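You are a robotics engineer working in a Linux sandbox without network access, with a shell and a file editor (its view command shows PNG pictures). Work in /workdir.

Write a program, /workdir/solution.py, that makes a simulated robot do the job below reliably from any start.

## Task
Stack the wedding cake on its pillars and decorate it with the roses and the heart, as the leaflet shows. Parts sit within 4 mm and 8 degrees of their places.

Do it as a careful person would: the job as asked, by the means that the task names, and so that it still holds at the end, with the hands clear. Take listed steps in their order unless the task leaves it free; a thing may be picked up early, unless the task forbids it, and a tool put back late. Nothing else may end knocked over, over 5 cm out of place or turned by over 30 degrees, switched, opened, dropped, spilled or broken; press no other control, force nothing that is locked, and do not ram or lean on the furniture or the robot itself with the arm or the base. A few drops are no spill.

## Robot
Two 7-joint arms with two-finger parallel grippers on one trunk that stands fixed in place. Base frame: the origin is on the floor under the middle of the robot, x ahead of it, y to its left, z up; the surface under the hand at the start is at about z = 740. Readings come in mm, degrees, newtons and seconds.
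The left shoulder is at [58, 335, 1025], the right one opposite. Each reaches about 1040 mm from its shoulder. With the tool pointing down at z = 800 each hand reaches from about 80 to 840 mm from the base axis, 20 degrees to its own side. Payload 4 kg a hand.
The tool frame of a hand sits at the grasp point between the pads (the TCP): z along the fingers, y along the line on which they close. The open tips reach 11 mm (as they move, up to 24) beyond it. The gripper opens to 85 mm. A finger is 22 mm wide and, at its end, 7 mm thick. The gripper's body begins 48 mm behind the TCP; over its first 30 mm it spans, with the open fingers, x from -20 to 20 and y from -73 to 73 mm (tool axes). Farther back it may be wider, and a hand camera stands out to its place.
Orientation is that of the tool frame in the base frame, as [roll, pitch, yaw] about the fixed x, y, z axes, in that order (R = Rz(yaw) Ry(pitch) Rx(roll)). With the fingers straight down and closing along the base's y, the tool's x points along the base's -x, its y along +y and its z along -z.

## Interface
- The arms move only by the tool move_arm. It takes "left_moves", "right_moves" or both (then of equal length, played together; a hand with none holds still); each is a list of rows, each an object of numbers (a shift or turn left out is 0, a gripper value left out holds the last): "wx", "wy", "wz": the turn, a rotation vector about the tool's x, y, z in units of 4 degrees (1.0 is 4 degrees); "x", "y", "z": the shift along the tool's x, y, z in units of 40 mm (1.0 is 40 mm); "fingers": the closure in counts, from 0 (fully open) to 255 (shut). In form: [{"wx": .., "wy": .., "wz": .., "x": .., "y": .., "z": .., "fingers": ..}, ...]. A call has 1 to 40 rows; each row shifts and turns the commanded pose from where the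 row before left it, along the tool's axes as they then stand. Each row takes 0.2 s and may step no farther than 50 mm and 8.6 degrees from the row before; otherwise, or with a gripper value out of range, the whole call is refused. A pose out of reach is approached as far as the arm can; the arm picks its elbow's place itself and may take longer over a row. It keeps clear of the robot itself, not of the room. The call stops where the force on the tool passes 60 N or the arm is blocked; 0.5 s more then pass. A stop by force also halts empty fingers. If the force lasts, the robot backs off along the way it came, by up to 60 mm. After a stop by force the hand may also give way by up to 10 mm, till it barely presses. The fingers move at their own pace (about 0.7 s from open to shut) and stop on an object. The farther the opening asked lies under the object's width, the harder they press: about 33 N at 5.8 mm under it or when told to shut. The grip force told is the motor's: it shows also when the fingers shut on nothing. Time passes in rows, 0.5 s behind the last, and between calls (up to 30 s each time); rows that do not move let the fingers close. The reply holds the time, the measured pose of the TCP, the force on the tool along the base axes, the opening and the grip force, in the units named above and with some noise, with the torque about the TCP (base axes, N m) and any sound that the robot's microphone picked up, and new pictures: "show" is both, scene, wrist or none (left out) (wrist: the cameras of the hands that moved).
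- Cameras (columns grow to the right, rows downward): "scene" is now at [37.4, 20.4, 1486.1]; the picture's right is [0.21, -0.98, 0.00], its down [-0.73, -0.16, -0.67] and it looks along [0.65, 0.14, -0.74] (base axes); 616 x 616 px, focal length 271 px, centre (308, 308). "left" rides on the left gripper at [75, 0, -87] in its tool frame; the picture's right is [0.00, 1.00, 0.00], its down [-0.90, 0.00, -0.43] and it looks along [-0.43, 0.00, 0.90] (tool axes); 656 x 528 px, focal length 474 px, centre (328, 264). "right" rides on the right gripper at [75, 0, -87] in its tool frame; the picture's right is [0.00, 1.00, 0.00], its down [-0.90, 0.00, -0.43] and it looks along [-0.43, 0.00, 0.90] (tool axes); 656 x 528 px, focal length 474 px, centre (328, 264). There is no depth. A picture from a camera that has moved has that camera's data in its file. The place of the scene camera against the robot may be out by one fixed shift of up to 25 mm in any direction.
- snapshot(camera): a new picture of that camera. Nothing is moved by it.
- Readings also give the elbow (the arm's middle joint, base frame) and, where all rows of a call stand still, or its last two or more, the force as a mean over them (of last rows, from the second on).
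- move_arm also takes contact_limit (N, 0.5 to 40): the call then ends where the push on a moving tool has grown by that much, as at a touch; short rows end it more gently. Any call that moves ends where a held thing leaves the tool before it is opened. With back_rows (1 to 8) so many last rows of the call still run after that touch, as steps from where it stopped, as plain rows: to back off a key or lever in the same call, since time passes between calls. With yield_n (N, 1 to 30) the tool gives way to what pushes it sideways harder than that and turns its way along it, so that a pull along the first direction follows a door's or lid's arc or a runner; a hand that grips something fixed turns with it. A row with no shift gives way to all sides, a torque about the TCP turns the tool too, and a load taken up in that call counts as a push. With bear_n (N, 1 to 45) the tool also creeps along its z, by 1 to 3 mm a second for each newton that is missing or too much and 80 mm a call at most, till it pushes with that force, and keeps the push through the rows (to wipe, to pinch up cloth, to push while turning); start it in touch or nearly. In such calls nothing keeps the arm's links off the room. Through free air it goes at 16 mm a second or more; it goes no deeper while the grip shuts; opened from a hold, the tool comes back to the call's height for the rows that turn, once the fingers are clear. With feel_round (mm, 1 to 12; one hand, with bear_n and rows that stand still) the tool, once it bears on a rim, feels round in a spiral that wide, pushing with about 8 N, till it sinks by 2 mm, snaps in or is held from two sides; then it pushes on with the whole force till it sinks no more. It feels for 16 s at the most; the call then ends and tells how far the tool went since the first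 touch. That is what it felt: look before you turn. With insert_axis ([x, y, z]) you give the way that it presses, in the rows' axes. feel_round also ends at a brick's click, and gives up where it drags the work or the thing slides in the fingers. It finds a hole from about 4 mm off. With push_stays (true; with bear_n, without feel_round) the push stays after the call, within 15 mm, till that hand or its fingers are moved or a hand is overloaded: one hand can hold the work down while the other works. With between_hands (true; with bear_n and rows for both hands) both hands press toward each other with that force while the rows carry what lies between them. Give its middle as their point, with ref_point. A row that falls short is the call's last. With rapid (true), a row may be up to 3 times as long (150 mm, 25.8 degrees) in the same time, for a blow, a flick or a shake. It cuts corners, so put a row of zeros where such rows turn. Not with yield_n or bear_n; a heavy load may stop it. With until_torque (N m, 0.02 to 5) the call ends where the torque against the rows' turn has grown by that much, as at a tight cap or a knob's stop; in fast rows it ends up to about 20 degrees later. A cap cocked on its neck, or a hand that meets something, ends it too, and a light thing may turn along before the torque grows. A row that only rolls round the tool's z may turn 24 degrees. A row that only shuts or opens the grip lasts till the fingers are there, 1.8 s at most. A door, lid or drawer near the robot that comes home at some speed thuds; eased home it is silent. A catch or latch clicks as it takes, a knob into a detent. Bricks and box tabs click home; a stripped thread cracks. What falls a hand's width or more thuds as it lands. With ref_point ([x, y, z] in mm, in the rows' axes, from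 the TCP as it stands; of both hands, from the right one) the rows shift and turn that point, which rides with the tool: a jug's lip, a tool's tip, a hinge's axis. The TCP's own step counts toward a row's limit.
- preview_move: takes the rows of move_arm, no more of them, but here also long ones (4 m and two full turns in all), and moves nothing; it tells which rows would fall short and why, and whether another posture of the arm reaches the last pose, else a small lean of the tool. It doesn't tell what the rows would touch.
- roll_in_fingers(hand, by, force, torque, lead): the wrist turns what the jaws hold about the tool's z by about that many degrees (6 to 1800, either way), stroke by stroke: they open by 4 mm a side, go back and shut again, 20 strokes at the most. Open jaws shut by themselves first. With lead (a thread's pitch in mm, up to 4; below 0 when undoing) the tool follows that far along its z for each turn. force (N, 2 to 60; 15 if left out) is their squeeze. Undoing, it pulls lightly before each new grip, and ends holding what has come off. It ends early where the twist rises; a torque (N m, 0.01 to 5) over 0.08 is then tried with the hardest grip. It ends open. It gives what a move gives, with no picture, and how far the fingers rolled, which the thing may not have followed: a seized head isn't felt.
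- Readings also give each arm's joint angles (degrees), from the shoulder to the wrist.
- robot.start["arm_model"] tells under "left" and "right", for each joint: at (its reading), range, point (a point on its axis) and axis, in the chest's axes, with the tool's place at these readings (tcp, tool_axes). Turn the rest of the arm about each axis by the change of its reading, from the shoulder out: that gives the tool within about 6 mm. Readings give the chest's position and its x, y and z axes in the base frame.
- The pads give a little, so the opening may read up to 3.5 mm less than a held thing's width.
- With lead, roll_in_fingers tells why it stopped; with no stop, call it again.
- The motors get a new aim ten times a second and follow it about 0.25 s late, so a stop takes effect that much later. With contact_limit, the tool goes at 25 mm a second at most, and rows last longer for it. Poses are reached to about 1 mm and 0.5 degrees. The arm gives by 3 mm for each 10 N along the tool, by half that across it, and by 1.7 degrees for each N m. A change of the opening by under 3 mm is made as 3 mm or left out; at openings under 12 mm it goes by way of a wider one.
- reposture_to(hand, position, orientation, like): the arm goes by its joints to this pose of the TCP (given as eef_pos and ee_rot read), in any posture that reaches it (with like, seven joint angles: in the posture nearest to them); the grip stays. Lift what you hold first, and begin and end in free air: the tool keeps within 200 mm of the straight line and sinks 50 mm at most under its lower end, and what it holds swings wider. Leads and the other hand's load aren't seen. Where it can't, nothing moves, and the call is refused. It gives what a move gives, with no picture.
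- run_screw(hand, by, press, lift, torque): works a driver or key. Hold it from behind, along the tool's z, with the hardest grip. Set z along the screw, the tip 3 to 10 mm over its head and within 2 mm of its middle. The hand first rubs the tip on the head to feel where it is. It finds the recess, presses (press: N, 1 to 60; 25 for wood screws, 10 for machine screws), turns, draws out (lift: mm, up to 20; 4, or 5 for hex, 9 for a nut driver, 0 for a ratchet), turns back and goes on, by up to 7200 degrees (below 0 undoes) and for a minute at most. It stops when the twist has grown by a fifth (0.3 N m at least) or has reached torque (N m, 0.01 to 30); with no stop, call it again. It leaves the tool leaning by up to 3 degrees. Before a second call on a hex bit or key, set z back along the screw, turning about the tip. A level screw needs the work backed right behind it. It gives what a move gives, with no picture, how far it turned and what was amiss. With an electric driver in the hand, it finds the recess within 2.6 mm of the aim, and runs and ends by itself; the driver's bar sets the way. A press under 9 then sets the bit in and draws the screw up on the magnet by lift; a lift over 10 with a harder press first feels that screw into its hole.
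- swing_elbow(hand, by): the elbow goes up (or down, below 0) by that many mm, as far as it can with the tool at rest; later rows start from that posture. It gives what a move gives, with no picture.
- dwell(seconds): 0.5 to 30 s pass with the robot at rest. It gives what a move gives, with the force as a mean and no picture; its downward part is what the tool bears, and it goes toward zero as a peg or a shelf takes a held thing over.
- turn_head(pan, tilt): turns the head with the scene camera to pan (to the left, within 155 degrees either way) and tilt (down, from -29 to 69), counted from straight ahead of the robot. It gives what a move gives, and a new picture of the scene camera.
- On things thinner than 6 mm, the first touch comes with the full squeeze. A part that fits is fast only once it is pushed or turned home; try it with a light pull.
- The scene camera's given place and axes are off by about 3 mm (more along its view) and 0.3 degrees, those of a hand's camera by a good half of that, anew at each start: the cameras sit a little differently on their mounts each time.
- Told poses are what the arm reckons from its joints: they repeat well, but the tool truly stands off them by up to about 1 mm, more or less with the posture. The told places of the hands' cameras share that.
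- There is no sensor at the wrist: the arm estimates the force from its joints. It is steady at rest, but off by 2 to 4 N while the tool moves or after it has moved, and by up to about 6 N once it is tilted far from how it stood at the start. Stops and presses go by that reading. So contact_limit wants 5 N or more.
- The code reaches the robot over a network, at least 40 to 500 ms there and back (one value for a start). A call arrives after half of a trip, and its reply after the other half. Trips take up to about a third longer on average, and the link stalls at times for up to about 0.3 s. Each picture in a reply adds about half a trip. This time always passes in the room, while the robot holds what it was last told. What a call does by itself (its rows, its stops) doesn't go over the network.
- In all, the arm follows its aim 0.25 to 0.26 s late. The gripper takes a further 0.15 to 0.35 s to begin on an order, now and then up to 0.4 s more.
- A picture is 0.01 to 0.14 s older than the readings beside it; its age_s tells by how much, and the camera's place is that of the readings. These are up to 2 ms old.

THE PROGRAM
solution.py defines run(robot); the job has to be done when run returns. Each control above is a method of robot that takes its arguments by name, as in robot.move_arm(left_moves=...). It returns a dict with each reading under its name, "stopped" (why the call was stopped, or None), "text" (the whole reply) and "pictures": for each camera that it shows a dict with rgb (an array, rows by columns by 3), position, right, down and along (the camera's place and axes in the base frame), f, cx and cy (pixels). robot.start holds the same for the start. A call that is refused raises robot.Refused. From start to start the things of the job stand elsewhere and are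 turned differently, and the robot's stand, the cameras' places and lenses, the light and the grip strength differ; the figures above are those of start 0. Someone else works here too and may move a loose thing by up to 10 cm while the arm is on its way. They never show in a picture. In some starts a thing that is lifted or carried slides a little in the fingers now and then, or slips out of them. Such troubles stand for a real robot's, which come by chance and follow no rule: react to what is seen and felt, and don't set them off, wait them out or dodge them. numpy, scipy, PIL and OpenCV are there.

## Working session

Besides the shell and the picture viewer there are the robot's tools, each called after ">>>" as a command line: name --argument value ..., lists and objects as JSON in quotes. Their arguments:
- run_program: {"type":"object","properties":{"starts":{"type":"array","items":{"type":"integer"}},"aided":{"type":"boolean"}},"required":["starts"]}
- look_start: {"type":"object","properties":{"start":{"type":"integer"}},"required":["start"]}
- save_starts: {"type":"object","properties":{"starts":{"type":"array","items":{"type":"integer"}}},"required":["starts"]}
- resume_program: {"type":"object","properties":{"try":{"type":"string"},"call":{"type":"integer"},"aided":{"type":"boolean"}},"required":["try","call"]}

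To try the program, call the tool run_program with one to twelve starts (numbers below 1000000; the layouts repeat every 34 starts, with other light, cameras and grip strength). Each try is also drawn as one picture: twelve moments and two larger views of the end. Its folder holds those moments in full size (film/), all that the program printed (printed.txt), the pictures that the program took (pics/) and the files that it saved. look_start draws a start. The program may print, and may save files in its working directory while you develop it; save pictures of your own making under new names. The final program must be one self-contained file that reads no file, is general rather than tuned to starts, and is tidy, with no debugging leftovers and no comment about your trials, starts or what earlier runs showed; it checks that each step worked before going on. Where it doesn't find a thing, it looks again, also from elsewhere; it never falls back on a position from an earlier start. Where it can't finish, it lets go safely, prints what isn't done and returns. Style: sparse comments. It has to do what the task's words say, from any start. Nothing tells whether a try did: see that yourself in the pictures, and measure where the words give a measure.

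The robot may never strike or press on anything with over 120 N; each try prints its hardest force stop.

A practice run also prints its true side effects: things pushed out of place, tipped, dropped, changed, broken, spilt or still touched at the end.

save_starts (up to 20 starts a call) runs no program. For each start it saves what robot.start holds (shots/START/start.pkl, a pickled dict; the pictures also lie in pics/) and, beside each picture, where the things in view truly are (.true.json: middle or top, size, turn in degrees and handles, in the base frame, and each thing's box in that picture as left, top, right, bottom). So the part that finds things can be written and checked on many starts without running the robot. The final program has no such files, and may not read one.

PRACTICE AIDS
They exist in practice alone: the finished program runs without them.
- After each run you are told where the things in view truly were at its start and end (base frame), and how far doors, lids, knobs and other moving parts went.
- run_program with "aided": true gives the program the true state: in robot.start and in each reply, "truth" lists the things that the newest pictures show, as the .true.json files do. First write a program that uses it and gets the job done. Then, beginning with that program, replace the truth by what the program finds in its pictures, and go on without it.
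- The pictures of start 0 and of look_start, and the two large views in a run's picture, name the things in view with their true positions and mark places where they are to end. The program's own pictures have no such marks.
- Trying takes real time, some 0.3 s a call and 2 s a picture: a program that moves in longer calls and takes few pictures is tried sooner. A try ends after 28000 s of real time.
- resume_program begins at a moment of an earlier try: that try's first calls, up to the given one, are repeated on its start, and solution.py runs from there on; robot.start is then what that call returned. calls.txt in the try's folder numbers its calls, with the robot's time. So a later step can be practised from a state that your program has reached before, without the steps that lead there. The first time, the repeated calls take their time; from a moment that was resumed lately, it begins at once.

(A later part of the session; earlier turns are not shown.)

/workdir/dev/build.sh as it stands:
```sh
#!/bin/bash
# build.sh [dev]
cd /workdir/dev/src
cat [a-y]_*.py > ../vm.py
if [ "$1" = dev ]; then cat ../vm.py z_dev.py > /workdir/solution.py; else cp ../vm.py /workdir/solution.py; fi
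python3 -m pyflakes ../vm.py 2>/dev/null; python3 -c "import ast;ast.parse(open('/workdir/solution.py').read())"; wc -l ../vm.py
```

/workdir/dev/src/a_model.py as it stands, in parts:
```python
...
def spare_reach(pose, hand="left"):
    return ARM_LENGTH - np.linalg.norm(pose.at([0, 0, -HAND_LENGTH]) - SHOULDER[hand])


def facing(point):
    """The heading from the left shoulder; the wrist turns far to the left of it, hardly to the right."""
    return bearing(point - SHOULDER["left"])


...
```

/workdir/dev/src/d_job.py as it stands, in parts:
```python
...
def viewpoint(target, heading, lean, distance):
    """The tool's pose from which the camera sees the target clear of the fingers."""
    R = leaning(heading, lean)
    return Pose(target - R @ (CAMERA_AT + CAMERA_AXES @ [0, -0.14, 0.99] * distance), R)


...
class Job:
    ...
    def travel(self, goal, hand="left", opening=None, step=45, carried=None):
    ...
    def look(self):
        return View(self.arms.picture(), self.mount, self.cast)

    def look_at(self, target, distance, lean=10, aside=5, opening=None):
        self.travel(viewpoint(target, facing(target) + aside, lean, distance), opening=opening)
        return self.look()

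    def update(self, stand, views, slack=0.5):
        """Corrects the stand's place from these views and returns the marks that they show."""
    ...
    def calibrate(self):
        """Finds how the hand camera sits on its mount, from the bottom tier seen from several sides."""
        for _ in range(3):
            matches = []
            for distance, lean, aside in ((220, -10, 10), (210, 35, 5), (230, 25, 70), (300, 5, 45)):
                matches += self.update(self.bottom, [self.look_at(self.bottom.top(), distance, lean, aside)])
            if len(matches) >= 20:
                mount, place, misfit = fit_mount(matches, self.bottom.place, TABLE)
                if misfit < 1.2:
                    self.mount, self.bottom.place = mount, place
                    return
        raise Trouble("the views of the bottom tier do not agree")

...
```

>>> run_program --starts '[0]' --aided true

```text
start 0: the program ran to its end; ended at 12 s after 13 calls; force stops 0; side effects: none; picture: runs/017_start0/film.png
truly, at the start (base frame, mm): bottom cake tier middle [667.0, 182.0, 781.0], turned -91.0 degrees; middle cake tier middle [586.0, 409.0, 773.0], turned -91.0 degrees; small cake tier middle [745.0, 425.0, 769.0], turned -95.0 degrees; long pillar middle [724.0, -12.0, 802.0], turned -93.0 degrees; short pillar middle [672.0, -10.0, 796.0], turned -93.0 degrees; sugar rose middle [568.0, -5.0, 781.0], turned -93.0 degrees; long pillar middle [722.0, -62.0, 802.0], turned -93.0 degrees; short pillar middle [670.0, -60.0, 796.0], turned -93.0 degrees; sugar rose middle [566.0, -55.0, 781.0], turned -93.0 degrees; long pillar middle [719.0, -112.0, 802.0], turned -93.0 degrees; short pillar middle [667.0, -110.0, 796.0], turned -93.0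 degrees; sugar rose middle [563.0, -105.0, 781.0], turned -93.0 degrees; long pillar middle [717.0, -162.0, 802.0], turned -93.0 degrees; short pillar middle [665.0, -160.0, 796.0], turned -93.0 degrees; sugar rose middle [561.0, -155.0, 781.0], turned -93.0 degrees; large sugar rose middle [619.0, -33.0, 783.0], turned -93.0 degrees
truly, at the end (base frame, mm): bottom cake tier middle [667.0, 182.0, 781.0], turned -91.0 degrees; middle cake tier middle [586.0, 409.0, 773.0], turned -91.0 degrees; small cake tier middle [745.0, 425.0, 769.0], turned -95.0 degrees; long pillar middle [724.0, -12.0, 802.0], turned -93.0 degrees; short pillar middle [672.0, -10.0, 796.0], turned -93.0 degrees; sugar rose middle [568.0, -5.0, 781.0], turned -93.0 degrees; long pillar middle [722.0, -62.0, 802.0], turned -93.0 degrees; short pillar middle [670.0, -60.0, 796.0], turned -93.0 degrees; sugar rose middle [566.0, -55.0, 781.0], turned -93.0 degrees; long pillar middle [719.0, -112.0, 802.0], turned -93.0 degrees; short pillar middle [667.0, -110.0, 796.0], turned -93.0 degrees; sugar rose middle [563.0, -105.0, 781.0], turned -93.0 degrees; long pillar middle [717.0, -162.0, 802.0], turned -93.0 degrees; short pillar middle [665.0, -160.0, 796.0], turned -93.0 degrees; sugar rose middle [561.0, -155.0, 781.0], turned -93.0 degrees; large sugar rose middle [619.0, -33.0, 783.0], turned -93.0 degrees
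[c2 p0 t4]  upd bottom tier ddddddddd [669.9 185.  740.5] -1.0 err [2.9 3.  0.5] yaw 0.0 
[c6 p1 t7]  upd bottom tier gddddddddd [668.8 184.3 741.2] -1.0 err [1.8 2.3 1.2] yaw 0.0 
[c7 p1 t7] preview: left hand would fall short: row 1 (row 1: the arm is stretched; short by 6.0 mm and 1.0 degrees; no clear posture reaches the last pose from here; it does with the tool turned by [-1.0, -15.0, 0.0] de
[c8 p1 t7] preview: left hand would fall short: row 2 (row 2: joint 4, 6 at its end (1 is at the shoulder); short by 13.0 mm and 0.0 degrees; no clear posture reaches the last pose from here; it does with the tool turned
[c9 p1 t7] preview: left hand would fall short: row 2 (row 2: joint 4, 6 at its end (1 is at the shoulder); short by 9.0 mm and 0.0 degrees; no clear posture reaches the last pose from here; it does with the tool turned 
[c10 p1 t7] preview: left hand would fall short: row 3 (row 3: joint 4, 6 at its end (1 is at the shoulder); short by 25.0 mm and 0.0 degrees; no clear posture reaches the last pose from here; it does with the tool turned
[c11 p1 t7] preview: left hand would fall short: row 3 (row 3: joint 4, 6 at its end (1 is at the shoulder); short by 10.0 mm and 0.0 degrees; no clear posture reaches the last pose from here; it does with the tool turned
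Stopped: there is no free way for the left hand. Not done: finding the tiers and the rack, the large rose, the small roses, the long pillars, the middle tier, the short pillars, the small tier, the heart.
[c13 p1 t12] cpu 0.45830963100000005
```

```bash
cd /workdir/dev/src; python3 - <<'E'
import re
s=open('d_job.py').read()
s=s.replace('''    def look_at(self, target, distance, lean=10, aside=5, opening=None):
        self.travel(viewpoint(target, facing(target) + aside, lean, distance), opening=opening)
        return self.look()
''','''    def look_at(self, target, distance, lean=10, aside=5, opening=None):
        poses = [viewpoint(target, facing(target) + aside, lean + more, distance) for more in range(0, 50, 4)]
        self.travel(next((pose for pose in poses if spare_reach(pose) > 20), poses[-1]), opening=opening)
        return self.look()
''')
s=s.replace("((220, -10, 10), (210, 35, 5), (230, 25, 70), (300, 5, 45))","((220, 0, 10), (210, 35, 5), (230, 25, 70), (300, 10, 40))")
open('d_job.py','w').write(s)
E
../build.sh dev
```

```text
900 ../vm.py
```

>>> run_program --starts '[0]' --aided true

```text
start 0: the program ran to its end; ended at 1004 s after 779 calls; force stops 0; side effects: none; picture: runs/018_start0/film.png
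truly, at the start (base frame, mm): bottom cake tier middle [667.0, 182.0, 781.0], turned -91.0 degrees; middle cake tier middle [586.0, 409.0, 773.0], turned -91.0 degrees; small cake tier middle [745.0, 425.0, 769.0], turned -95.0 degrees; long pillar middle [724.0, -12.0, 802.0], turned -93.0 degrees; short pillar middle [672.0, -10.0, 796.0], turned -93.0 degrees; sugar rose middle [568.0, -5.0, 781.0], turned -93.0 degrees; long pillar middle [722.0, -62.0, 802.0], turned -93.0 degrees; short pillar middle [670.0, -60.0, 796.0], turned -93.0 degrees; sugar rose middle [566.0, -55.0, 781.0], turned -93.0 degrees; long pillar middle [719.0, -112.0, 802.0], turned -93.0 degrees; short pillar middle [667.0, -110.0, 796.0], turned -93.0 degrees; sugar rose middle [563.0, -105.0, 781.0], turned -93.0 degrees; long pillar middle [717.0, -162.0, 802.0], turned -93.0 degrees; short pillar middle [665.0, -160.0, 796.0], turned -93.0 degrees; sugar rose middle [561.0, -155.0, 781.0], turned -93.0 degrees; large sugar rose middle [619.0, -33.0, 783.0], turned -93.0 degrees
truly, at the end (base frame, mm): bottom cake tier middle [667.0, 182.0, 781.0], turned -91.0 degrees; middle cake tier middle [667.0, 180.0, 920.0], turned -92.0 degrees; small cake tier middle [745.0, 425.0, 769.0], turned -95.0 degrees; short pillar middle [688.0, 158.0, 967.0], turned -79.0 degrees; short pillar middle [688.0, 200.0, 967.0], turned -79.0 degrees; sugar rose middle [665.0, 112.0, 821.0], turned -69.0 degrees; long pillar middle [630.0, 146.0, 842.0], turned -92.0 degrees; short pillar middle [648.0, 201.0, 967.0], turned -116.0 degrees; sugar rose middle [669.0, 253.0, 821.0], turned -49.0 degrees; long pillar middle [632.0, 218.0, 842.0], turned -90.0 degrees; short pillar middle [645.0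, 160.0, 967.0], turned -85.0 degrees; sugar rose middle [597.0, 183.0, 821.0], turned -64.0 degrees; large sugar rose middle [667.0, 182.0, 823.0], turned -80.0 degrees; heart topper middle [614.0, -133.0, 796.0], turned -93.0 degrees; spacer ring middle [580.0, -465.0, 745.0], turned -90.0 degrees; ribbed ring middle [580.0, -375.0, 747.0], turned -90.0 degrees
6] -2.2 err [1.3 0.2] 
[c657 p99 t849]  upd rack ddd [642.5 -84.5 740.7] -2.3 err [ 0.4 -0.5] 
[c671 p100 t869]    hand short pillar [-1.2 -0.9 23.2] tilt 1 yaw -92.0 at [635.0, -155.0, 890.0] w 11.5 22.9
[c671 p100 t869]  upd rack ddd [643.1 -84.  740.4] -2.2 err [ 1.1 -0. ] 
[c671 p100 t869] == insert middle tier -21,-21 
[c675 p101 t874]    hand short pillar [-1.6 -0.1 23.4] tilt 0 yaw -87.0 at [558.0, 171.0, 1046.0] w 11.5 22.9
[c675 p101 t874]  upd middle tier gggd [668.3 180.5 887.4] -1.1 err [1.3 0.5 0.4] yaw 0.9 
[c679 p102 t878]    hand middle cake tier [29.9 22.4 99.9] tilt 0 yaw -92.0 at [667.0, 180.0, 920.0] w 11.5 22.8
[c679 p102 t878]    hand short pillar [-1.8 -1.  23.1] tilt 1 yaw -87.0 at [646.0, 159.0, 1001.0] w 11.5 22.8
[c679 p102 t878]  upd middle tier gggdd [667.7 179.9 887.6] -1.3 err [ 0.7 -0.1  0.6] yaw 0.7 
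[c690 p103 t894] == take short pillar
[c694 p104 t899]  upd rack dddddddddddd [643.1 -83.8 740.7] -2.2 err [1.1 0.2] 
[c698 p105 t904]  upd rack dddddddd [643.2 -84.9 740.7] -2.1 err [ 1.3 -0.8] 
[c714 p106 t925]    hand short pillar [-1.9 -0.3 23.4] tilt 0 yaw -92.0 at [639.0, -118.0, 891.0] w 11.5 23.1
[c714 p106 t925]  upd rack dddddddd [643.  -84.8 740.8] -2.2  
[c714 p106 t925] == insert middle tier -21,21 
[c718 p107 t930]    hand short pillar [-2.3 -0.2 23.8] tilt 0 yaw -117.0 at [559.0, 216.0, 1046.0] w 11.5 22.7
[c718 p107 t930]  upd middle tier ggg [668.4 180.1 887.3] -1.1 err [1.4 0.1 0.3] yaw 0.9 
[c722 p108 t934]    hand middle cake tier [ 26.1 -18.  101.8] tilt 0 yaw -92.0 at [667.0, 180.0, 920.0] w 11.5 22.8
[c722 p108 t934]    hand short pillar [-1.6 -0.7 23.5] tilt 0 yaw -117.0 at [648.0, 201.0, 1000.0] w 11.5 22.8
[c722 p108 t934]  upd middle tier ggd [668.5 179.6 887.3] -1.4 err [ 1.5 -0.4  0.3] yaw 0.6 
[c733 p109 t950] == stack_small 
[c737 p110 t954]  upd middle tier gg [668.2 179.9 887.3] -1.0 err [ 1.2 -0.1  0.3] yaw 1.0 
[c741 p111 t958]  upd middle tier gg [668.5 179.8 887.2] -0.9 err [ 1.5 -0.2  0.2] yaw 1.1 
[c745 p112 t962]  upd middle tier  None  
[c749 p113 t968]  upd middle tier  None  
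[c753 p114 t972]  upd middle tier  None  
[c757 p115 t976]  upd middle tier  None  
[c761 p116 t981]  upd middle tier  None  
[c765 p117 t986]  upd middle tier  None  
[c769 p118 t990]  upd middle tier  None  
[c773 p119 t995]  upd middle tier  None  
[c777 p120 t1000]  upd middle tier  None  
Stopped: the middle tier is not to be seen. Not done: the small tier, the heart.
[c779 p120 t1004] cpu 10.650378347999998
```

```bash
cd /workdir; cut -c1-170 runs/018_start0/printed.txt | head -215
```

```text
[c2 p0 t4]  upd bottom tier ddddddddd [669.9 185.  740.5] -1.0 err [2.9 3.  0.5] yaw 0.0 
[c6 p1 t7]  upd bottom tier gddddddddd [668.8 184.3 741.2] -1.0 err [1.8 2.3 1.2] yaw 0.0 
[c10 p2 t11]  upd bottom tier ddddddddd [668.9 184.  740.7] -1.0 err [1.9 2.  0.7] yaw 0.0 
[c14 p3 t16]  upd bottom tier gddddddddd [668.8 184.3 741.5] -0.9 err [1.8 2.3 1.5] yaw 0.1 
[c18 p4 t21]  upd bottom tier ddddddddd [666.5 184.1 741.1] -1.0 err [-0.5  2.1  1.1] yaw 0.0 
[c22 p5 t25]  upd bottom tier ddddddddd [667.9 184.4 740.8] -1.0 err [0.9 2.4 0.8] yaw 0.0 
[c22 p5 t25] mount [ 0.7 -2.4  0.3] [0.3 0.7 0. ]
[c26 p6 t30]  upd rack rrrrr [644.4 -84.  740. ] -2.3 err [ 1.9 -0.3] 
[c30 p7 t34]  upd rack rrrr [643.9 -84.4 740. ] -2.3 err [ 1.3 -0.7] 
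[c34 p8 t37]  upd middle tier  None  
[c38 p9 t42]  upd middle tier gdddd [587.3 409.  740.1] -0.4 err [ 1.3 -0.   0.1] yaw 0.6 
[c42 p10 t46]  upd middle tier ggdddd [587.4 409.3 740.2] -0.5 err [1.4 0.3 0.2] yaw 0.5 
[c46 p11 t52]  upd small tier  None  
[c50 p12 t58]  upd small tier  None  
[c54 p13 t62]  upd small tier ggd [745.1 426.6 740. ] -4.9 err [0.1 1.6 0. ] yaw 0.1 
[c58 p14 t68]  upd small tier gd [746.5 425.1 740. ] -4.8 err [1.5 0.1 0. ] yaw 0.2 
[c58 p14 t68] == take large rose
[c62 p15 t73]  upd rack rrrr [643.9 -84.5 740. ] -2.3 err [ 1.3 -0.8] 
[c66 p16 t77]  upd rack rrr [644.3 -84.1 740. ] -2.1 err [ 1.7 -0.4] 
[c85 p17 t102]    hand large sugar rose [ 1.  -0.2 29.6] tilt 0 yaw -94.0 at [590.0, -23.0, 875.0] w 33.6 19.6
[c85 p17 t102]  upd rack drrr [644.3 -83.9 740. ] -2.1 err [ 1.8 -0.3] 
[c85 p17 t102] == insert bottom tier 0,0 
[c89 p18 t106]    hand large sugar rose [ 0.7 -0.5 29.4] tilt 1 yaw -80.0 at [577.0, 189.0, 902.0] w 33.6 19.8
[c89 p18 t106]  upd bottom tier ggddddd [668.  182.6 740.5] -0.9 err [1.  0.6 0.5] yaw 0.1 
[c93 p19 t109]    hand large sugar rose [ 1.3 -1.1 30. ] tilt 0 yaw -80.0 at [665.0, 182.0, 854.0] w 33.6 19.7
[c93 p19 t109]  upd bottom tier dddddd [667.7 182.2 740.8] -0.9 err [0.7 0.2 0.8] yaw 0.1 
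[c104 p20 t124] == take rose
[c108 p21 t128]  upd rack drrr [643.8 -83.6 740.1] -1.9 err [1.3 0.1] 
[c112 p22 t132]  upd rack drrr [644.1 -83.9 740.2] -2.1 err [ 1.5 -0.2] 
[c131 p23 t156]    hand sugar rose [ 1.5 -0.7 32.6] tilt 0 yaw -93.0 at [541.0, 8.0, 874.0] w 26.9 31.6
[c131 p23 t156]  upd rack drrr [644.3 -83.8 740.1] -2.1 err [ 1.9 -0.1] 
[c131 p23 t156] == insert bottom tier 70,0 
[c135 p24 t160]    hand sugar rose [ 0.8 -0.4 33. ] tilt 1 yaw -65.0 at [647.0, 187.0, 900.0] w 26.9 31.4
[c135 p24 t160]  upd bottom tier rddddddd [667.9 182.2 740.7] -0.9 err [0.9 0.2 0.7] yaw 0.1 
[c139 p25 t164]    hand sugar rose [ 1.2 -0.5 32.9] tilt 0 yaw -66.0 at [737.0, 180.0, 855.0] w 26.9 31.9
[c139 p25 t164]  upd bottom tier ddddd [667.8 181.5 740.6] -0.9 err [ 0.8 -0.5  0.6] yaw 0.1 
[c150 p26 t178] == take rose
[c154 p27 t183]  upd rack ddrrr [643.5 -84.  740.1] -2.1 err [ 1.1 -0.3] 
[c158 p28 t187]  upd rack ddrrr [643.3 -83.8 740.3] -2.4 err [ 0.8 -0.1] 
[c177 p29 t211]    hand sugar rose [ 1.5 -0.7 32.9] tilt 0 yaw -92.0 at [540.0, -39.0, 873.0] w 26.9 32.1
[c177 p29 t211]  upd rack dddrr [643.7 -83.6 740.2] -2.1 err [1.3 0.3] 
[c177 p29 t211] == insert bottom tier 0,-70 
[c181 p30 t216]    hand sugar rose [ 2.1 -0.  32.2] tilt 1 yaw -68.0 at [576.0, 128.0, 900.0] w 26.9 31.7
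[c181 p30 t216]  upd bottom tier ggrddddd [667.7 182.5 740.5] -0.9 err [0.7 0.5 0.5] yaw 0.1 
[c185 p31 t220]    hand sugar rose [ 1.5 -0.6 32.6] tilt 0 yaw -68.0 at [665.0, 112.0, 854.0] w 26.9 31.8
[c185 p31 t220]  upd bottom tier rrdddd [667.5 182.  740.6] -0.9 err [ 0.5 -0.   0.6] yaw 0.1 
[c196 p32 t236] == take rose
[c200 p33 t240]  upd rack dddrr [643.3 -83.8 740.2] -2.1 err [ 0.9 -0. ] 
[c204 p34 t244]  upd rack dddr [643.4 -83.6 740.3] -2.2 err [1.  0.2] 
[c218 p35 t264]    hand sugar rose [ 1.2 -0.2 32.7] tilt 0 yaw -92.0 at [540.0, -87.0, 874.0] w 26.9 31.6
[c218 p35 t264]  upd rack ddddr [643.3 -83.6 740.4] -2.1 err [0.8 0.3] 
[c218 p35 t264] == insert bottom tier 0,70 
[c222 p36 t268]    hand sugar rose [ 1.2 -0.1 33. ] tilt 0 yaw -53.0 at [577.0, 249.0, 899.0] w 26.9 31.5
[c222 p36 t268]  upd bottom tier ggrrdddd [668.8 182.2 740.5] -1.0 err [1.8 0.2 0.5] yaw 0.0 
[c226 p37 t272]    hand sugar rose [ 1.9 -0.6 32.6] tilt 0 yaw -53.0 at [669.0, 251.0, 853.0] w 26.9 31.5
[c226 p37 t272]  upd bottom tier grrdddd [668.6 181.7 740.5] -0.9 err [ 1.6 -0.3  0.5] yaw 0.1 
[c233 p37 t282] STOP stopped in row 7 (left hand): the force on the tool changed by as much as was asked; the commanded pose now li F [-1.5, 1.5, -0.5] w 26.9
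[c237 p38 t286] == take rose
[c241 p39 t291]  upd rack ddddr [643.2 -84.  740.2] -2.2 err [ 0.7 -0. ] 
[c245 p40 t295]  upd rack ddr [642.9 -83.3 740.2] -2.1 err [0.5 0.7] 
[c264 p41 t320]    hand sugar rose [ 2.1 -0.7 32.4] tilt 0 yaw -93.0 at [537.0, -138.0, 873.0] w 26.9 31.5
[c264 p41 t320]  upd rack dddd [642.7 -83.7 740.5] -2.1 err [0.1 0.4] 
[c264 p41 t320] == insert bottom tier -70,0 
[c268 p42 t324]    hand sugar rose [ 2.1 -0.7 32.2] tilt 1 yaw -64.0 at [509.0, 193.0, 899.0] w 26.9 31.8
[c268 p42 t324]  upd bottom tier grd [669.3 182.5 740.2] -1.0 err [2.3 0.5 0.2] yaw -0.0 
[c272 p43 t329]    hand sugar rose [ 2.7 -0.4 32.6] tilt 1 yaw -64.0 at [598.0, 184.0, 853.0] w 26.9 31.9
[c272 p43 t329]  upd bottom tier ggrrrdd [668.2 182.5 740.5] -0.9 err [1.2 0.5 0.5] yaw 0.1 
[c283 p44 t344] == take long pillar
[c287 p45 t348]  upd rack ddddd [643.4 -83.6 740.2] -2.1 err [0.9 0.6] 
[c291 p46 t352]  upd rack  [643.4 -83.6 740.2] -2.1 err [0.9 0.6] 
[c307 p47 t374]    hand long pillar [ 4.  -0.2 27.1] tilt 1 yaw -93.0 at [694.0, -8.0, 903.0] w 14.7 32.6
[c307 p47 t374]  upd rack  [643.4 -83.6 740.2] -2.1 err [1.  0.5] 
[c307 p47 t374] == insert bottom tier 36,-36 
[c311 p48 t379]    hand long pillar [ 3.9 -0.3 26.9] tilt 0 yaw -99.0 at [617.0, 165.0, 929.0] w 14.7 32.7
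[c311 p48 t379]  upd bottom tier rrrrddd [667.4 182.3 740.6] -0.9 err [0.4 0.3 0.6] yaw 0.1 
[c315 p49 t384]    hand long pillar [ 4.2 -1.  26.4] tilt 0 yaw -99.0 at [701.0, 145.0, 883.0] w 14.7 33.0
[c315 p49 t384]  upd bottom tier rrrdd [667.4 181.9 740.4] -0.8 err [ 0.4 -0.1  0.4] yaw 0.2 
[c322 p49 t393] STOP stopped in row 6 (left hand): the force on the tool changed by as much as was asked; the commanded pose now li F [-1.2, 1.7, 2.0] w 14.7
[c327 p50 t398]    hand long pillar [ 4.3 -1.  27. ] tilt 0 yaw -99.0 at [615.0, 164.0, 929.0] w 14.7 32.2
[c327 p50 t398]  upd bottom tier rrrrddd [667.7 182.3 740.8] -0.8 err [0.7 0.3 0.8] yaw 0.2 
[c331 p51 t401]    hand long pillar [ 4.5 -1.3 26.8] tilt 0 yaw -99.0 at [703.0, 145.0, 883.0] w 14.7 33.1
[c331 p51 t401]  upd bottom tier rrdd [667.6 181.8 740.5] -0.8 err [ 0.6 -0.2  0.5] yaw 0.2 
[c339 p52 t415] == take long pillar
[c343 p53 t419]  upd rack ddddd [643.4 -84.  740.3] -2.1 err [0.9 0.1] 
[c347 p54 t423]  upd rack d [643.5 -84.3 740. ] -2.1 err [ 1.1 -0.2] 
[c366 p55 t449]    hand long pillar [ 5.1 -0.5 26.1] tilt 0 yaw -92.0 at [692.0, -58.0, 904.0] w 14.7 26.0
[c366 p55 t449]  upd rack d [643.6 -84.4 740. ] -2.1 err [ 1.3 -0.3] 
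[c366 p55 t449] == insert bottom tier 36,36 
[c370 p56 t454]    hand long pillar [ 4.8 -0.6 26.1] tilt 0 yaw -72.0 at [616.0, 200.0, 929.0] w 14.7 26.0
[c370 p56 t454]  upd bottom tier rrrrdd [668.1 181.7 740.5] -1.0 err [ 1.1 -0.3  0.5] yaw 0.0 
[c374 p57 t458]    hand long pillar [ 5.2 -0.7 26.4] tilt 0 yaw -72.0 at [703.0, 215.0, 884.0] w 14.7 25.8
[c374 p57 t458]  upd bottom tier rrd [668.2 182.6 740.1] -2.1 err [1.2 0.6 0.1] yaw -1.1 
[c385 p58 t474] == take long pillar
[c389 p59 t479]  upd rack ddddd [643.4 -84.1 740.4] -2.1 err [ 1. -0.] 
[c393 p60 t484]  upd rack dd [643.2 -84.5 740.1] -2.2 err [ 0.8 -0.4] 
[c412 p61 t510]    hand long pillar [ 5.  -0.3 27.1] tilt 1 yaw -92.0 at [690.0, -110.0, 903.0] w 14.7 32.8
[c412 p61 t510]  upd rack dd [643.6 -84.6 740.1] -2.1 err [ 1.3 -0.5] 
[c412 p61 t510] == insert bottom tier -36,-36 
[c416 p62 t515]    hand long pillar [ 4.7 -0.8 26.6] tilt 1 yaw -94.0 at [541.0, 161.0, 929.0] w 14.7 33.0
[c416 p62 t515]  upd bottom tier gggrrrrrd [668.2 182.5 740.6] -0.9 err [1.2 0.5 0.6] yaw 0.1 
[c420 p63 t519]    hand long pillar [ 4.5 -0.3 26.4] tilt 1 yaw -94.0 at [631.0, 147.0, 884.0] w 14.7 32.8
[c420 p63 t519]  upd bottom tier grrrrdd [667.6 182.2 740.6] -0.9 err [0.6 0.2 0.6] yaw 0.1 
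[c431 p64 t535] == take long pillar
[c435 p65 t539]  upd rack ddddddd [643.3 -84.1 740.5] -2.2 err [ 0.9 -0. ] 
[c439 p66 t544]  upd rack dd [642.9 -84.6 740.1] -2.1 err [ 0.5 -0.6] 
[c454 p67 t566]    hand long pillar [ 5.6 -0.1 25.8] tilt 0 yaw -93.0 at [687.0, -160.0, 904.0] w 14.7 32.9
[c454 p67 t566]  upd rack dd [642.9 -84.5 740.1] -2.1 err [ 0.4 -0.5] 
[c454 p67 t566] == insert bottom tier -36,36 
[c458 p68 t572]    hand long pillar [ 6.  -0.2 26.1] tilt 1 yaw -91.0 at [540.0, 222.0, 930.0] w 14.7 33.0
[c458 p68 t572]  upd bottom tier gggrrrrr [668.8 182.  740.3] -1.2 err [1.8 0.  0.3] yaw -0.2 
[c462 p69 t575]    hand long pillar [ 5.4 -0.8 25.9] tilt 0 yaw -91.0 at [632.0, 218.0, 883.0] w 14.7 33.0
[c462 p69 t575]  upd bottom tier grrrrd [668.2 181.8 740.2] -1.4 err [ 1.2 -0.2  0.2] yaw -0.4 
[c477 p71 t595]  upd bottom tier grrrrr [668.1 181.7 740.2] -1.3 err [ 1.1 -0.3  0.2] yaw -0.3 
[c481 p72 t599]  upd middle tier ggdddd [587.2 409.4 740.3] -0.5 err [1.2 0.4 0.3] yaw 0.5 
[c481 p72 t599] == push_middle 
[c485 p73 t604]    hand middle cake tier [83.8 -0.2 70.2] tilt 0 yaw -91.0 at [586.0, 409.0, 773.0] w 55.6 0.0
[c485 p73 t604]  upd middle tier dd [587.7 408.5 740.1] -0.5 err [ 1.7 -0.5  0.1] yaw 0.5 
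[c498 p74 t627]  upd bottom tier grrrrr [668.1 181.4 740.2] -1.3 err [ 1.1 -0.6  0.2] yaw -0.3 
[c502 p75 t632]  upd middle tier ggdddd [456.5 381.2 740.2] -1.8 err [ 1.5 -0.8  0.2] yaw 0.2 
[c502 p75 t632] == carry_middle  
[c510 p76 t647]    hand middle cake tier [-2.8 11.9 87.7] tilt 0 yaw -92.0 at [455.0, 382.0, 773.0] w 85.3 0.1
[c527 p77 t670]    hand middle cake tier [-1.6 15.6 49.3] tilt 0 yaw -92.0 at [455.0, 381.0, 773.0] w 85.3 0.3
[c530 p78 t675]    hand middle cake tier [-2.6 15.6 50. ] tilt 3 yaw -92.0 at [454.0, 380.0, 785.0] w 85.3 0.0
[c533 p79 t682]    hand middle cake tier [-3.1 15.1 49.9] tilt 3 yaw -92.0 at [454.0, 380.0, 939.0] w 85.3 0.1
[c536 p80 t692]    hand middle cake tier [-2.9 15.1 50.9] tilt 3 yaw -92.0 at [665.0, 180.0, 938.0] w 85.3 0.3
[c539 p81 t696]    hand middle cake tier [-3.4 14.9 50.2] tilt 3 yaw -92.0 at [665.0, 181.0, 928.0] w 85.3 0.0
[c542 p82 t701]    hand middle cake tier [-1.  19.  48.1] tilt 0 yaw -92.0 at [667.0, 180.0, 920.0] w 85.3 0.1
[c545 p83 t705]    hand middle cake tier [-0.8 26.9 60.7] tilt 0 yaw -92.0 at [667.0, 180.0, 920.0] w 85.3 0.1
[c549 p83 t714] == sits middle tier 
[c557 p85 t723]  upd middle tier ggddddggdddd [668.3 180.  887.4] -1.3 err [1.3 0.  0.4] yaw 0.7 tilt 0.3
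[c557 p85 t723] == take short pillar
[c561 p86 t728]  upd rack dddddddd [643.2 -83.9 740.5] -2.2 err [0.7 0.1] 
[c565 p87 t733]  upd rack dd [644.2 -84.6 740.2] -2.0 err [ 1.6 -0.5] 
[c584 p88 t758]    hand short pillar [-2.  -1.2 22.4] tilt 0 yaw -93.0 at [644.0, -1.0, 891.0] w 11.5 27.1
[c584 p88 t758]  upd rack dddd [644.2 -84.4 740.3] -2.1 err [ 1.9 -0.3] 
[c584 p88 t758] == insert middle tier 21,-21 
[c588 p89 t763]    hand short pillar [-2.4 -0.3 22.3] tilt 0 yaw -79.0 at [599.0, 168.0, 1047.0] w 11.5 27.7
[c588 p89 t763]  upd middle tier gggddd [667.7 180.5 887.5] -1.3 err [0.7 0.5 0.5] yaw 0.7 
[c592 p90 t766]    hand middle cake tier [62.8 18.2 75.8] tilt 0 yaw -92.0 at [667.0, 180.0, 920.0] w 11.5 27.9
[c592 p90 t766]    hand short pillar [-1.9 -0.4 22.3] tilt 0 yaw -79.0 at [687.0, 159.0, 1001.0] w 11.5 27.9
[c592 p90 t766]  upd middle tier gdddd [667.6 179.8 887.8] -1.3 err [ 0.6 -0.2  0.8] yaw 0.7 
[c603 p91 t781] == take short pillar
[c607 p92 t786]  upd rack ddddddddd [643.4 -84.  740.7] -2.2 err [1.1 0. ] 
[c611 p93 t790]  upd rack dddd [643.3 -84.2 740.4] -2.2 err [ 0.9 -0.2] 
[c630 p94 t816]    hand short pillar [-1.2 -1.4 23. ] tilt 0 yaw -93.0 at [642.0, -49.0, 889.0] w 12.0 22.7
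[c630 p94 t816]  upd rack dddddd [643.8 -84.1 740.6] -2.2 err [ 1.9 -0. ] 
[c630 p94 t816] == insert middle tier 21,21 
[c634 p95 t821]    hand short pillar [-1.1 -0.  23. ] tilt 1 yaw -78.0 at [599.0, 214.0, 1047.0] w 12.0 23.2
[c634 p95 t821]  upd middle tier gggdd [668.4 179.8 887.5] -1.3 err [ 1.4 -0.2  0.5] yaw 0.7 
[c638 p96 t825]    hand middle cake tier [ 60.2 -24.   77.8] tilt 0 yaw -92.0 at [667.0, 180.0, 920.0] w 12.0 23.0
[c638 p96 t825]    hand short pillar [-1.8 -0.6 22.6] tilt 0 yaw -79.0 at [689.0, 200.0, 1001.0] w 12.0 23.0
[c638 p96 t825]  upd middle tier gddd [668.  179.6 887.5] -1.4 err [ 1.  -0.4  0.5] yaw 0.6 
[c649 p97 t840] == take short pillar
[c653 p98 t845]  upd rack dddddddddd [643.2 -83.9 740.6] -2.2 err [1.3 0.2] 
[c657 p99 t849]  upd rack ddd [642.5 -84.5 740.7] -2.3 err [ 0.4 -0.5] 
[c671 p100 t869]    hand short pillar [-1.2 -0.9 23.2] tilt 1 yaw -92.0 at [635.0, -155.0, 890.0] w 11.5 22.9
[c671 p100 t869]  upd rack ddd [643.1 -84.  740.4] -2.2 err [ 1.1 -0. ] 
[c671 p100 t869] == insert middle tier -21,-21 
[c675 p101 t874]    hand short pillar [-1.6 -0.1 23.4] tilt 0 yaw -87.0 at [558.0, 171.0, 1046.0] w 11.5 22.9
[c675 p101 t874]  upd middle tier gggd [668.3 180.5 887.4] -1.1 err [1.3 0.5 0.4] yaw 0.9 
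[c679 p102 t878]    hand middle cake tier [29.9 22.4 99.9] tilt 0 yaw -92.0 at [667.0, 180.0, 920.0] w 11.5 22.8
[c679 p102 t878]    hand short pillar [-1.8 -1.  23.1] tilt 1 yaw -87.0 at [646.0, 159.0, 1001.0] w 11.5 22.8
[c679 p102 t878]  upd middle tier gggdd [667.7 179.9 887.6] -1.3 err [ 0.7 -0.1  0.6] yaw 0.7 
[c690 p103 t894] == take short pillar
[c694 p104 t899]  upd rack dddddddddddd [643.1 -83.8 740.7] -2.2 err [1.1 0.2] 
[c698 p105 t904]  upd rack dddddddd [643.2 -84.9 740.7] -2.1 err [ 1.3 -0.8] 
[c714 p106 t925]    hand short pillar [-1.9 -0.3 23.4] tilt 0 yaw -92.0 at [639.0, -118.0, 891.0] w 11.5 23.1
[c714 p106 t925]  upd rack dddddddd [643.  -84.8 740.8] -2.2  
[c714 p106 t925] == insert middle tier -21,21 
[c718 p107 t930]    hand short pillar [-2.3 -0.2 23.8] tilt 0 yaw -117.0 at [559.0, 216.0, 1046.0] w 11.5 22.7
[c718 p107 t930]  upd middle tier ggg [668.4 180.1 887.3] -1.1 err [1.4 0.1 0.3] yaw 0.9 
[c722 p108 t934]    hand middle cake tier [ 26.1 -18.  101.8] tilt 0 yaw -92.0 at [667.0, 180.0, 920.0] w 11.5 22.8
[c722 p108 t934]    hand short pillar [-1.6 -0.7 23.5] tilt 0 yaw -117.0 at [648.0, 201.0, 1000.0] w 11.5 22.8
[c722 p108 t934]  upd middle tier ggd [668.5 179.6 887.3] -1.4 err [ 1.5 -0.4  0.3] yaw 0.6 
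[c733 p109 t950] == stack_small 
[c737 p110 t954]  upd middle tier gg [668.2 179.9 887.3] -1.0 err [ 1.2 -0.1  0.3] yaw 1.0 
[c741 p111 t958]  upd middle tier gg [668.5 179.8 887.2] -0.9 err [ 1.5 -0.2  0.2] yaw 1.1 
[c745 p112 t962]  upd middle tier  None  
[c749 p113 t968]  upd middle tier  None  
[c753 p114 t972]  upd middle tier  None  
[c757 p115 t976]  upd middle tier  None  
[c761 p116 t981]  upd middle tier  None  
[c765 p117 t986]  upd middle tier  None  
[c769 p118 t990]  upd middle tier  None  
[c773 p119 t995]  upd middle tier  None  
[c777 p120 t1000]  upd middle tier  None  
Stopped: the middle tier is not to be seen. Not done: the small tier, the heart.
[c779 p120 t1004] cpu 10.650378347999998
```

View /workdir/runs/018_start0/film.png

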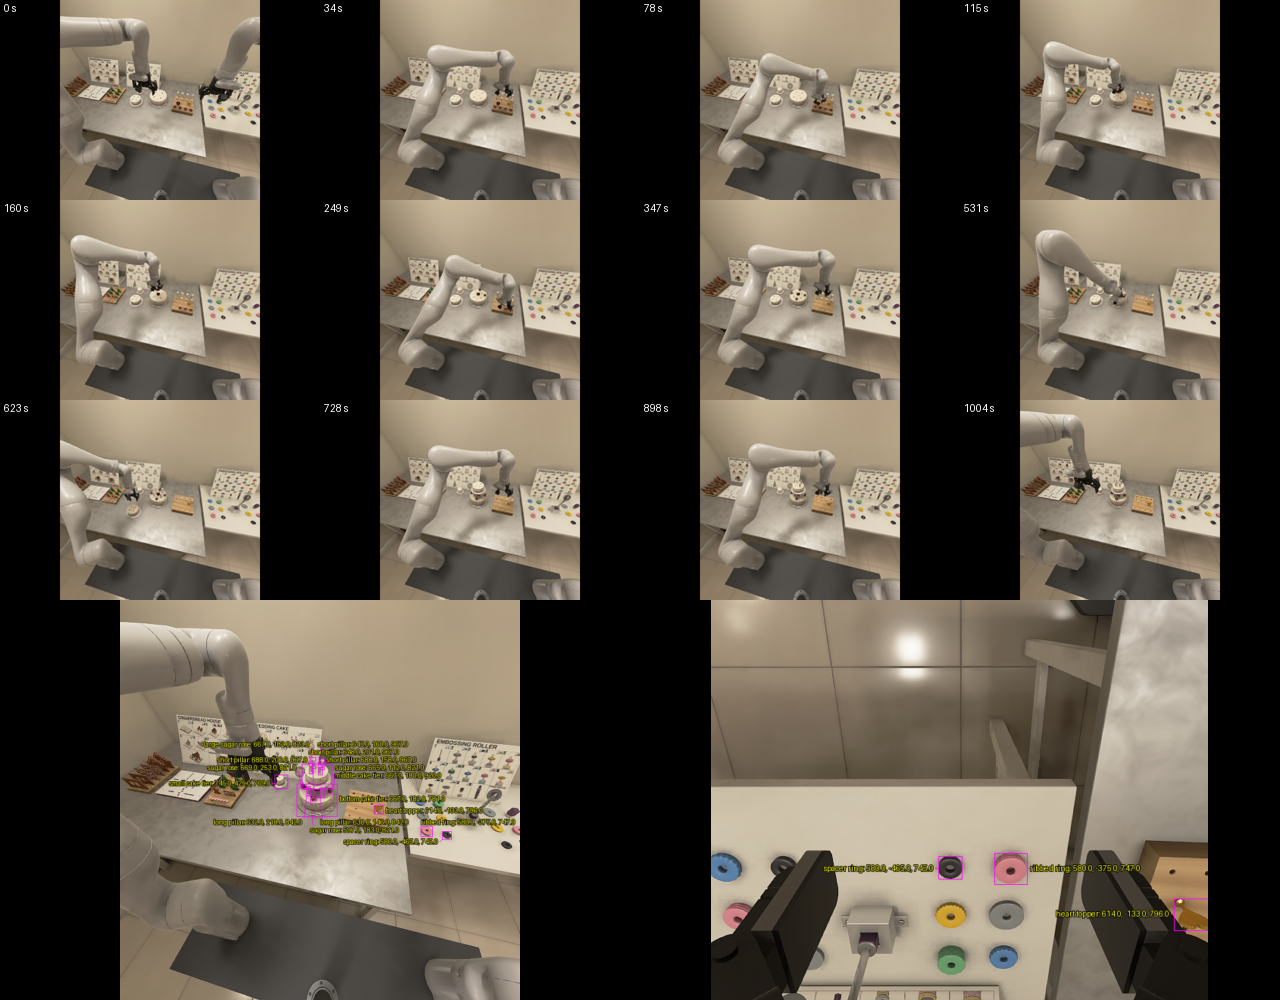

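```bash
cd /workdir; python3 - <<'E'
import pickle,numpy as np
L=pickle.load(open('runs/018_start0/log.pkl','rb'))
for e in L[62:104]:
    r=e['reply']
    print(e['n'],e['name'],e['kw'],r.get('t'),r.get('left_eef_pos'),r.get('left_ee_rot'),r.get('left_force'),r.get('left_grip_width'))
for e in L[315:339]:
    r=e['reply']
    print(e['n'],e['name'],e['kw'],r.get('t'),r.get('left_eef_pos'),r.get('left_ee_rot'),r.get('left_force'),r.get('left_grip_width'))
E
ls runs/018_start0/pics | grep png | sed -n '72,86p' | tr '\n' ' '
```

```text
63 preview_move {} None None None None None
64 move_arm {} 75.3 [610.9, -30.9, 852.6] [179.9, 14.8, 161.5] [-0.9, 1.2, -0.3] 48.3
65 dwell {'seconds': 0.5} 76.6 [611.0, -30.9, 852.8] [179.9, 14.8, 161.4] [-0.9, 1.0, -0.3] 48.3
66 snapshot {'camera': 'left'} None None None None None
67 dwell {'seconds': 0.5} 78.5 [611.0, -30.9, 852.8] [179.9, 14.8, 161.4] [-0.8, 1.0, -0.2] 48.3
68 move_arm {} 79.6 [612.5, -30.9, 853.1] [-180.0, 14.8, 161.9] [-0.7, 0.6, 0.6] 48.3
69 dwell {'seconds': 0.5} 80.9 [613.4, -30.6, 852.9] [-179.6, 15.1, 162.0] [-1.9, 1.5, 1.0] 48.3
70 move_arm {} 81.9 [612.1, -30.9, 851.8] [-180.0, 14.8, 161.9] [-1.3, 0.3, 1.6] 48.3
71 dwell {'seconds': 0.5} 83.3 [612.2, -30.7, 852.0] [-180.0, 14.8, 161.9] [-1.4, 0.3, 1.7] 48.3
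72 move_arm {} 84.4 [611.8, -30.5, 853.1] [179.7, 15.2, 161.8] [-1.5, 1.0, 0.7] 48.3
73 move_arm {'contact_limit': 6} 87.0 [612.3, -30.4, 811.6] [179.9, 14.8, 161.4] [-0.8, 1.6, 0.2] 48.3
74 dwell {'seconds': 0.5} 88.4 [612.5, -30.5, 812.0] [179.9, 14.8, 161.4] [-0.8, 1.6, 0.2] 48.3
75 move_arm {} 89.6 [613.0, -30.7, 811.7] [-179.6, 15.0, 162.1] [0.2, 0.8, 0.1] 48.3
76 dwell {'seconds': 0.5} 90.9 [612.9, -30.8, 811.7] [-179.6, 15.0, 162.0] [0.2, 0.8, 0.1] 48.3
77 move_arm {} 92.0 [612.2, -30.6, 811.7] [179.6, 15.3, 161.9] [0.9, 0.7, 0.6] 48.3
78 dwell {'seconds': 0.5} 93.3 [612.1, -30.7, 811.6] [179.7, 15.2, 161.9] [0.9, 0.6, 0.5] 48.3
79 move_arm {} 94.4 [612.1, -30.7, 811.6] [179.9, 14.8, 161.4] [0.3, 0.2, 0.1] 48.3
80 move_arm {} 96.5 [612.5, -30.7, 811.8] [179.9, 14.8, 161.4] [0.1, -0.1, -0.5] 33.6
81 move_arm {} 99.0 [612.4, -30.4, 842.8] [-180.0, 14.8, 161.4] [0.6, 1.1, -0.9] 33.6
82 preview_move {} None None None None None
83 move_arm {} 100.5 [583.7, -20.5, 903.7] [-180.0, 14.7, 161.5] [-1.1, 1.7, -0.8] 33.6
84 dwell {'seconds': 0.5} 101.8 [583.8, -20.6, 903.8] [-180.0, 14.8, 161.4] [-1.3, 0.7, -1.0] 33.6
85 snapshot {'camera': 'left'} None None None None None
86 preview_move {} None None None None None
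87 move_arm {} 104.5 [569.8, 190.4, 931.4] [-179.9, 15.4, 175.0] [0.7, -1.1, 0.7] 33.6
88 dwell {'seconds': 0.5} 105.8 [570.0, 190.4, 930.7] [180.0, 15.3, 175.0] [0.3, -0.2, 0.2] 33.6
89 snapshot {'camera': 'left'} None None None None None
90 preview_move {} None None None None None
91 move_arm {} 108.1 [659.1, 183.9, 883.1] [-179.9, 14.9, 175.0] [-0.8, 1.1, 0.5] 33.6
92 dwell {'seconds': 0.5} 109.4 [658.6, 183.6, 883.4] [179.9, 14.9, 175.0] [-0.2, 0.9, -0.7] 33.6
93 snapshot {'camera': 'left'} None None None None None
94 dwell {'seconds': 0.5} 111.2 [658.6, 183.6, 883.3] [179.9, 14.9, 175.0] [-0.1, 0.8, -0.7] 33.6
95 move_arm {} 112.2 [659.7, 182.6, 884.0] [179.9, 14.8, 175.0] [-0.2, 0.7, -1.1] 33.6
96 dwell {'seconds': 0.5} 113.5 [659.7, 182.9, 884.0] [179.9, 14.9, 175.0] [-0.2, 0.8, -1.1] 33.6
97 move_arm {} 114.7 [659.7, 183.2, 885.1] [-179.7, 15.0, 175.1] [-1.8, 1.6, -0.3] 33.6
98 dwell {'seconds': 0.5} 116.0 [659.7, 183.0, 884.6] [-179.6, 15.0, 175.1] [-1.6, 1.0, 0.0] 33.6
99 move_arm {} 117.0 [659.7, 182.8, 884.8] [179.9, 14.8, 174.5] [-0.8, 1.1, 0.2] 33.6
100 move_arm {'contact_limit': 5} 119.4 [659.2, 183.0, 852.8] [179.8, 15.2, 175.0] [-0.8, 1.2, -0.4] 33.6
101 move_arm {} 120.8 [659.2, 183.0, 853.0] [179.8, 15.2, 175.0] [-0.6, 1.2, -0.5] 47.2
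102 move_arm {} 122.4 [660.1, 183.4, 893.8] [-179.6, 15.0, 175.1] [0.6, -0.3, -0.2] 47.7
103 dwell {'seconds': 0.5} 123.8 [659.8, 183.4, 893.2] [-179.6, 14.9, 175.1] [0.4, -0.1, -0.3] 47.7
104 snapshot {'camera': 'left'} None None None None None
316 dwell {'seconds': 0.5} 385.4 [689.6, 149.2, 907.2] [-179.8, 35.0, 166.9] [-1.0, 2.0, 1.2] 14.7
317 move_arm {} 386.4 [690.6, 148.3, 906.6] [-179.8, 35.0, 166.9] [-1.6, 1.1, 1.3] 14.7
318 dwell {'seconds': 0.5} 387.7 [690.7, 148.4, 907.1] [-179.8, 35.0, 166.9] [-1.6, 1.1, 1.4] 14.7
319 move_arm {} 388.8 [691.0, 148.6, 906.6] [179.8, 34.8, 166.2] [-0.2, 1.4, 0.4] 14.7
320 dwell {'seconds': 0.5} 390.2 [691.1, 148.3, 907.1] [179.7, 34.9, 166.2] [-0.2, 1.5, 0.6] 14.7
321 move_arm {} 391.2 [691.1, 148.2, 907.1] [-179.7, 35.1, 167.0] [-1.6, 2.2, 0.7] 14.7
322 move_arm {'contact_limit': 5} 393.3 [691.4, 148.7, 892.7] [-179.7, 35.1, 167.0] [-1.2, 1.7, 2.0] 14.7
323 move_arm {} 394.6 [690.8, 147.6, 906.2] [179.6, 34.8, 166.1] [-0.4, 1.6, 0.0] 14.7
324 preview_move {} None None None None None
325 move_arm {} 396.4 [603.1, 167.6, 953.7] [179.8, 35.2, 166.7] [-1.5, 0.8, 1.4] 14.7
326 dwell {'seconds': 0.5} 397.8 [603.3, 168.0, 953.2] [-180.0, 35.1, 166.9] [-0.9, 1.1, 1.1] 14.7
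327 snapshot {'camera': 'left'} None None None None None
328 preview_move {} None None None None None
329 move_arm {} 400.1 [692.1, 149.0, 907.9] [179.9, 35.0, 166.3] [0.5, 1.3, 0.8] 14.7
330 dwell {'seconds': 0.5} 401.4 [691.6, 149.4, 907.6] [179.9, 35.0, 166.3] [-1.3, 1.6, 0.8] 14.7
331 snapshot {'camera': 'left'} None None None None None
332 dwell {'seconds': 0.5} 403.3 [691.6, 149.3, 907.6] [179.9, 35.0, 166.3] [-1.3, 1.5, 0.9] 14.7
333 move_arm {} 404.3 [691.1, 148.4, 906.8] [179.9, 34.9, 166.9] [-0.7, 1.0, 1.6] 14.7
334 dwell {'seconds': 0.5} 405.6 [691.1, 148.1, 906.8] [179.9, 34.9, 166.8] [-0.6, 1.1, 1.8] 14.7
335 move_arm {'contact_limit': 5} 408.4 [691.7, 148.6, 868.6] [-180.0, 34.9, 166.6] [-1.1, 2.3, 2.8] 14.7
336 move_arm {} 410.1 [691.7, 147.4, 868.2] [-180.0, 34.9, 166.6] [0.0, 2.6, 1.6] 32.3
337 move_arm {} 413.3 [692.2, 148.7, 954.3] [-180.0, 34.9, 166.6] [0.9, 1.3, -0.4] 32.3
338 dwell {'seconds': 0.5} 414.6 [692.1, 148.6, 954.5] [-180.0, 34.9, 166.6] [0.8, 1.3, -0.4] 32.3
339 snapshot {'camera': 'left'} None None None None None
511_left.png 523_left.png 527_left.png 531_left.png 535_left.png 549_left.png 553_left.png 561_left.png 579_left.png 582_left.png 585_left.png 589_left.png 592_left.png 595_left.png 598_left.png 
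```

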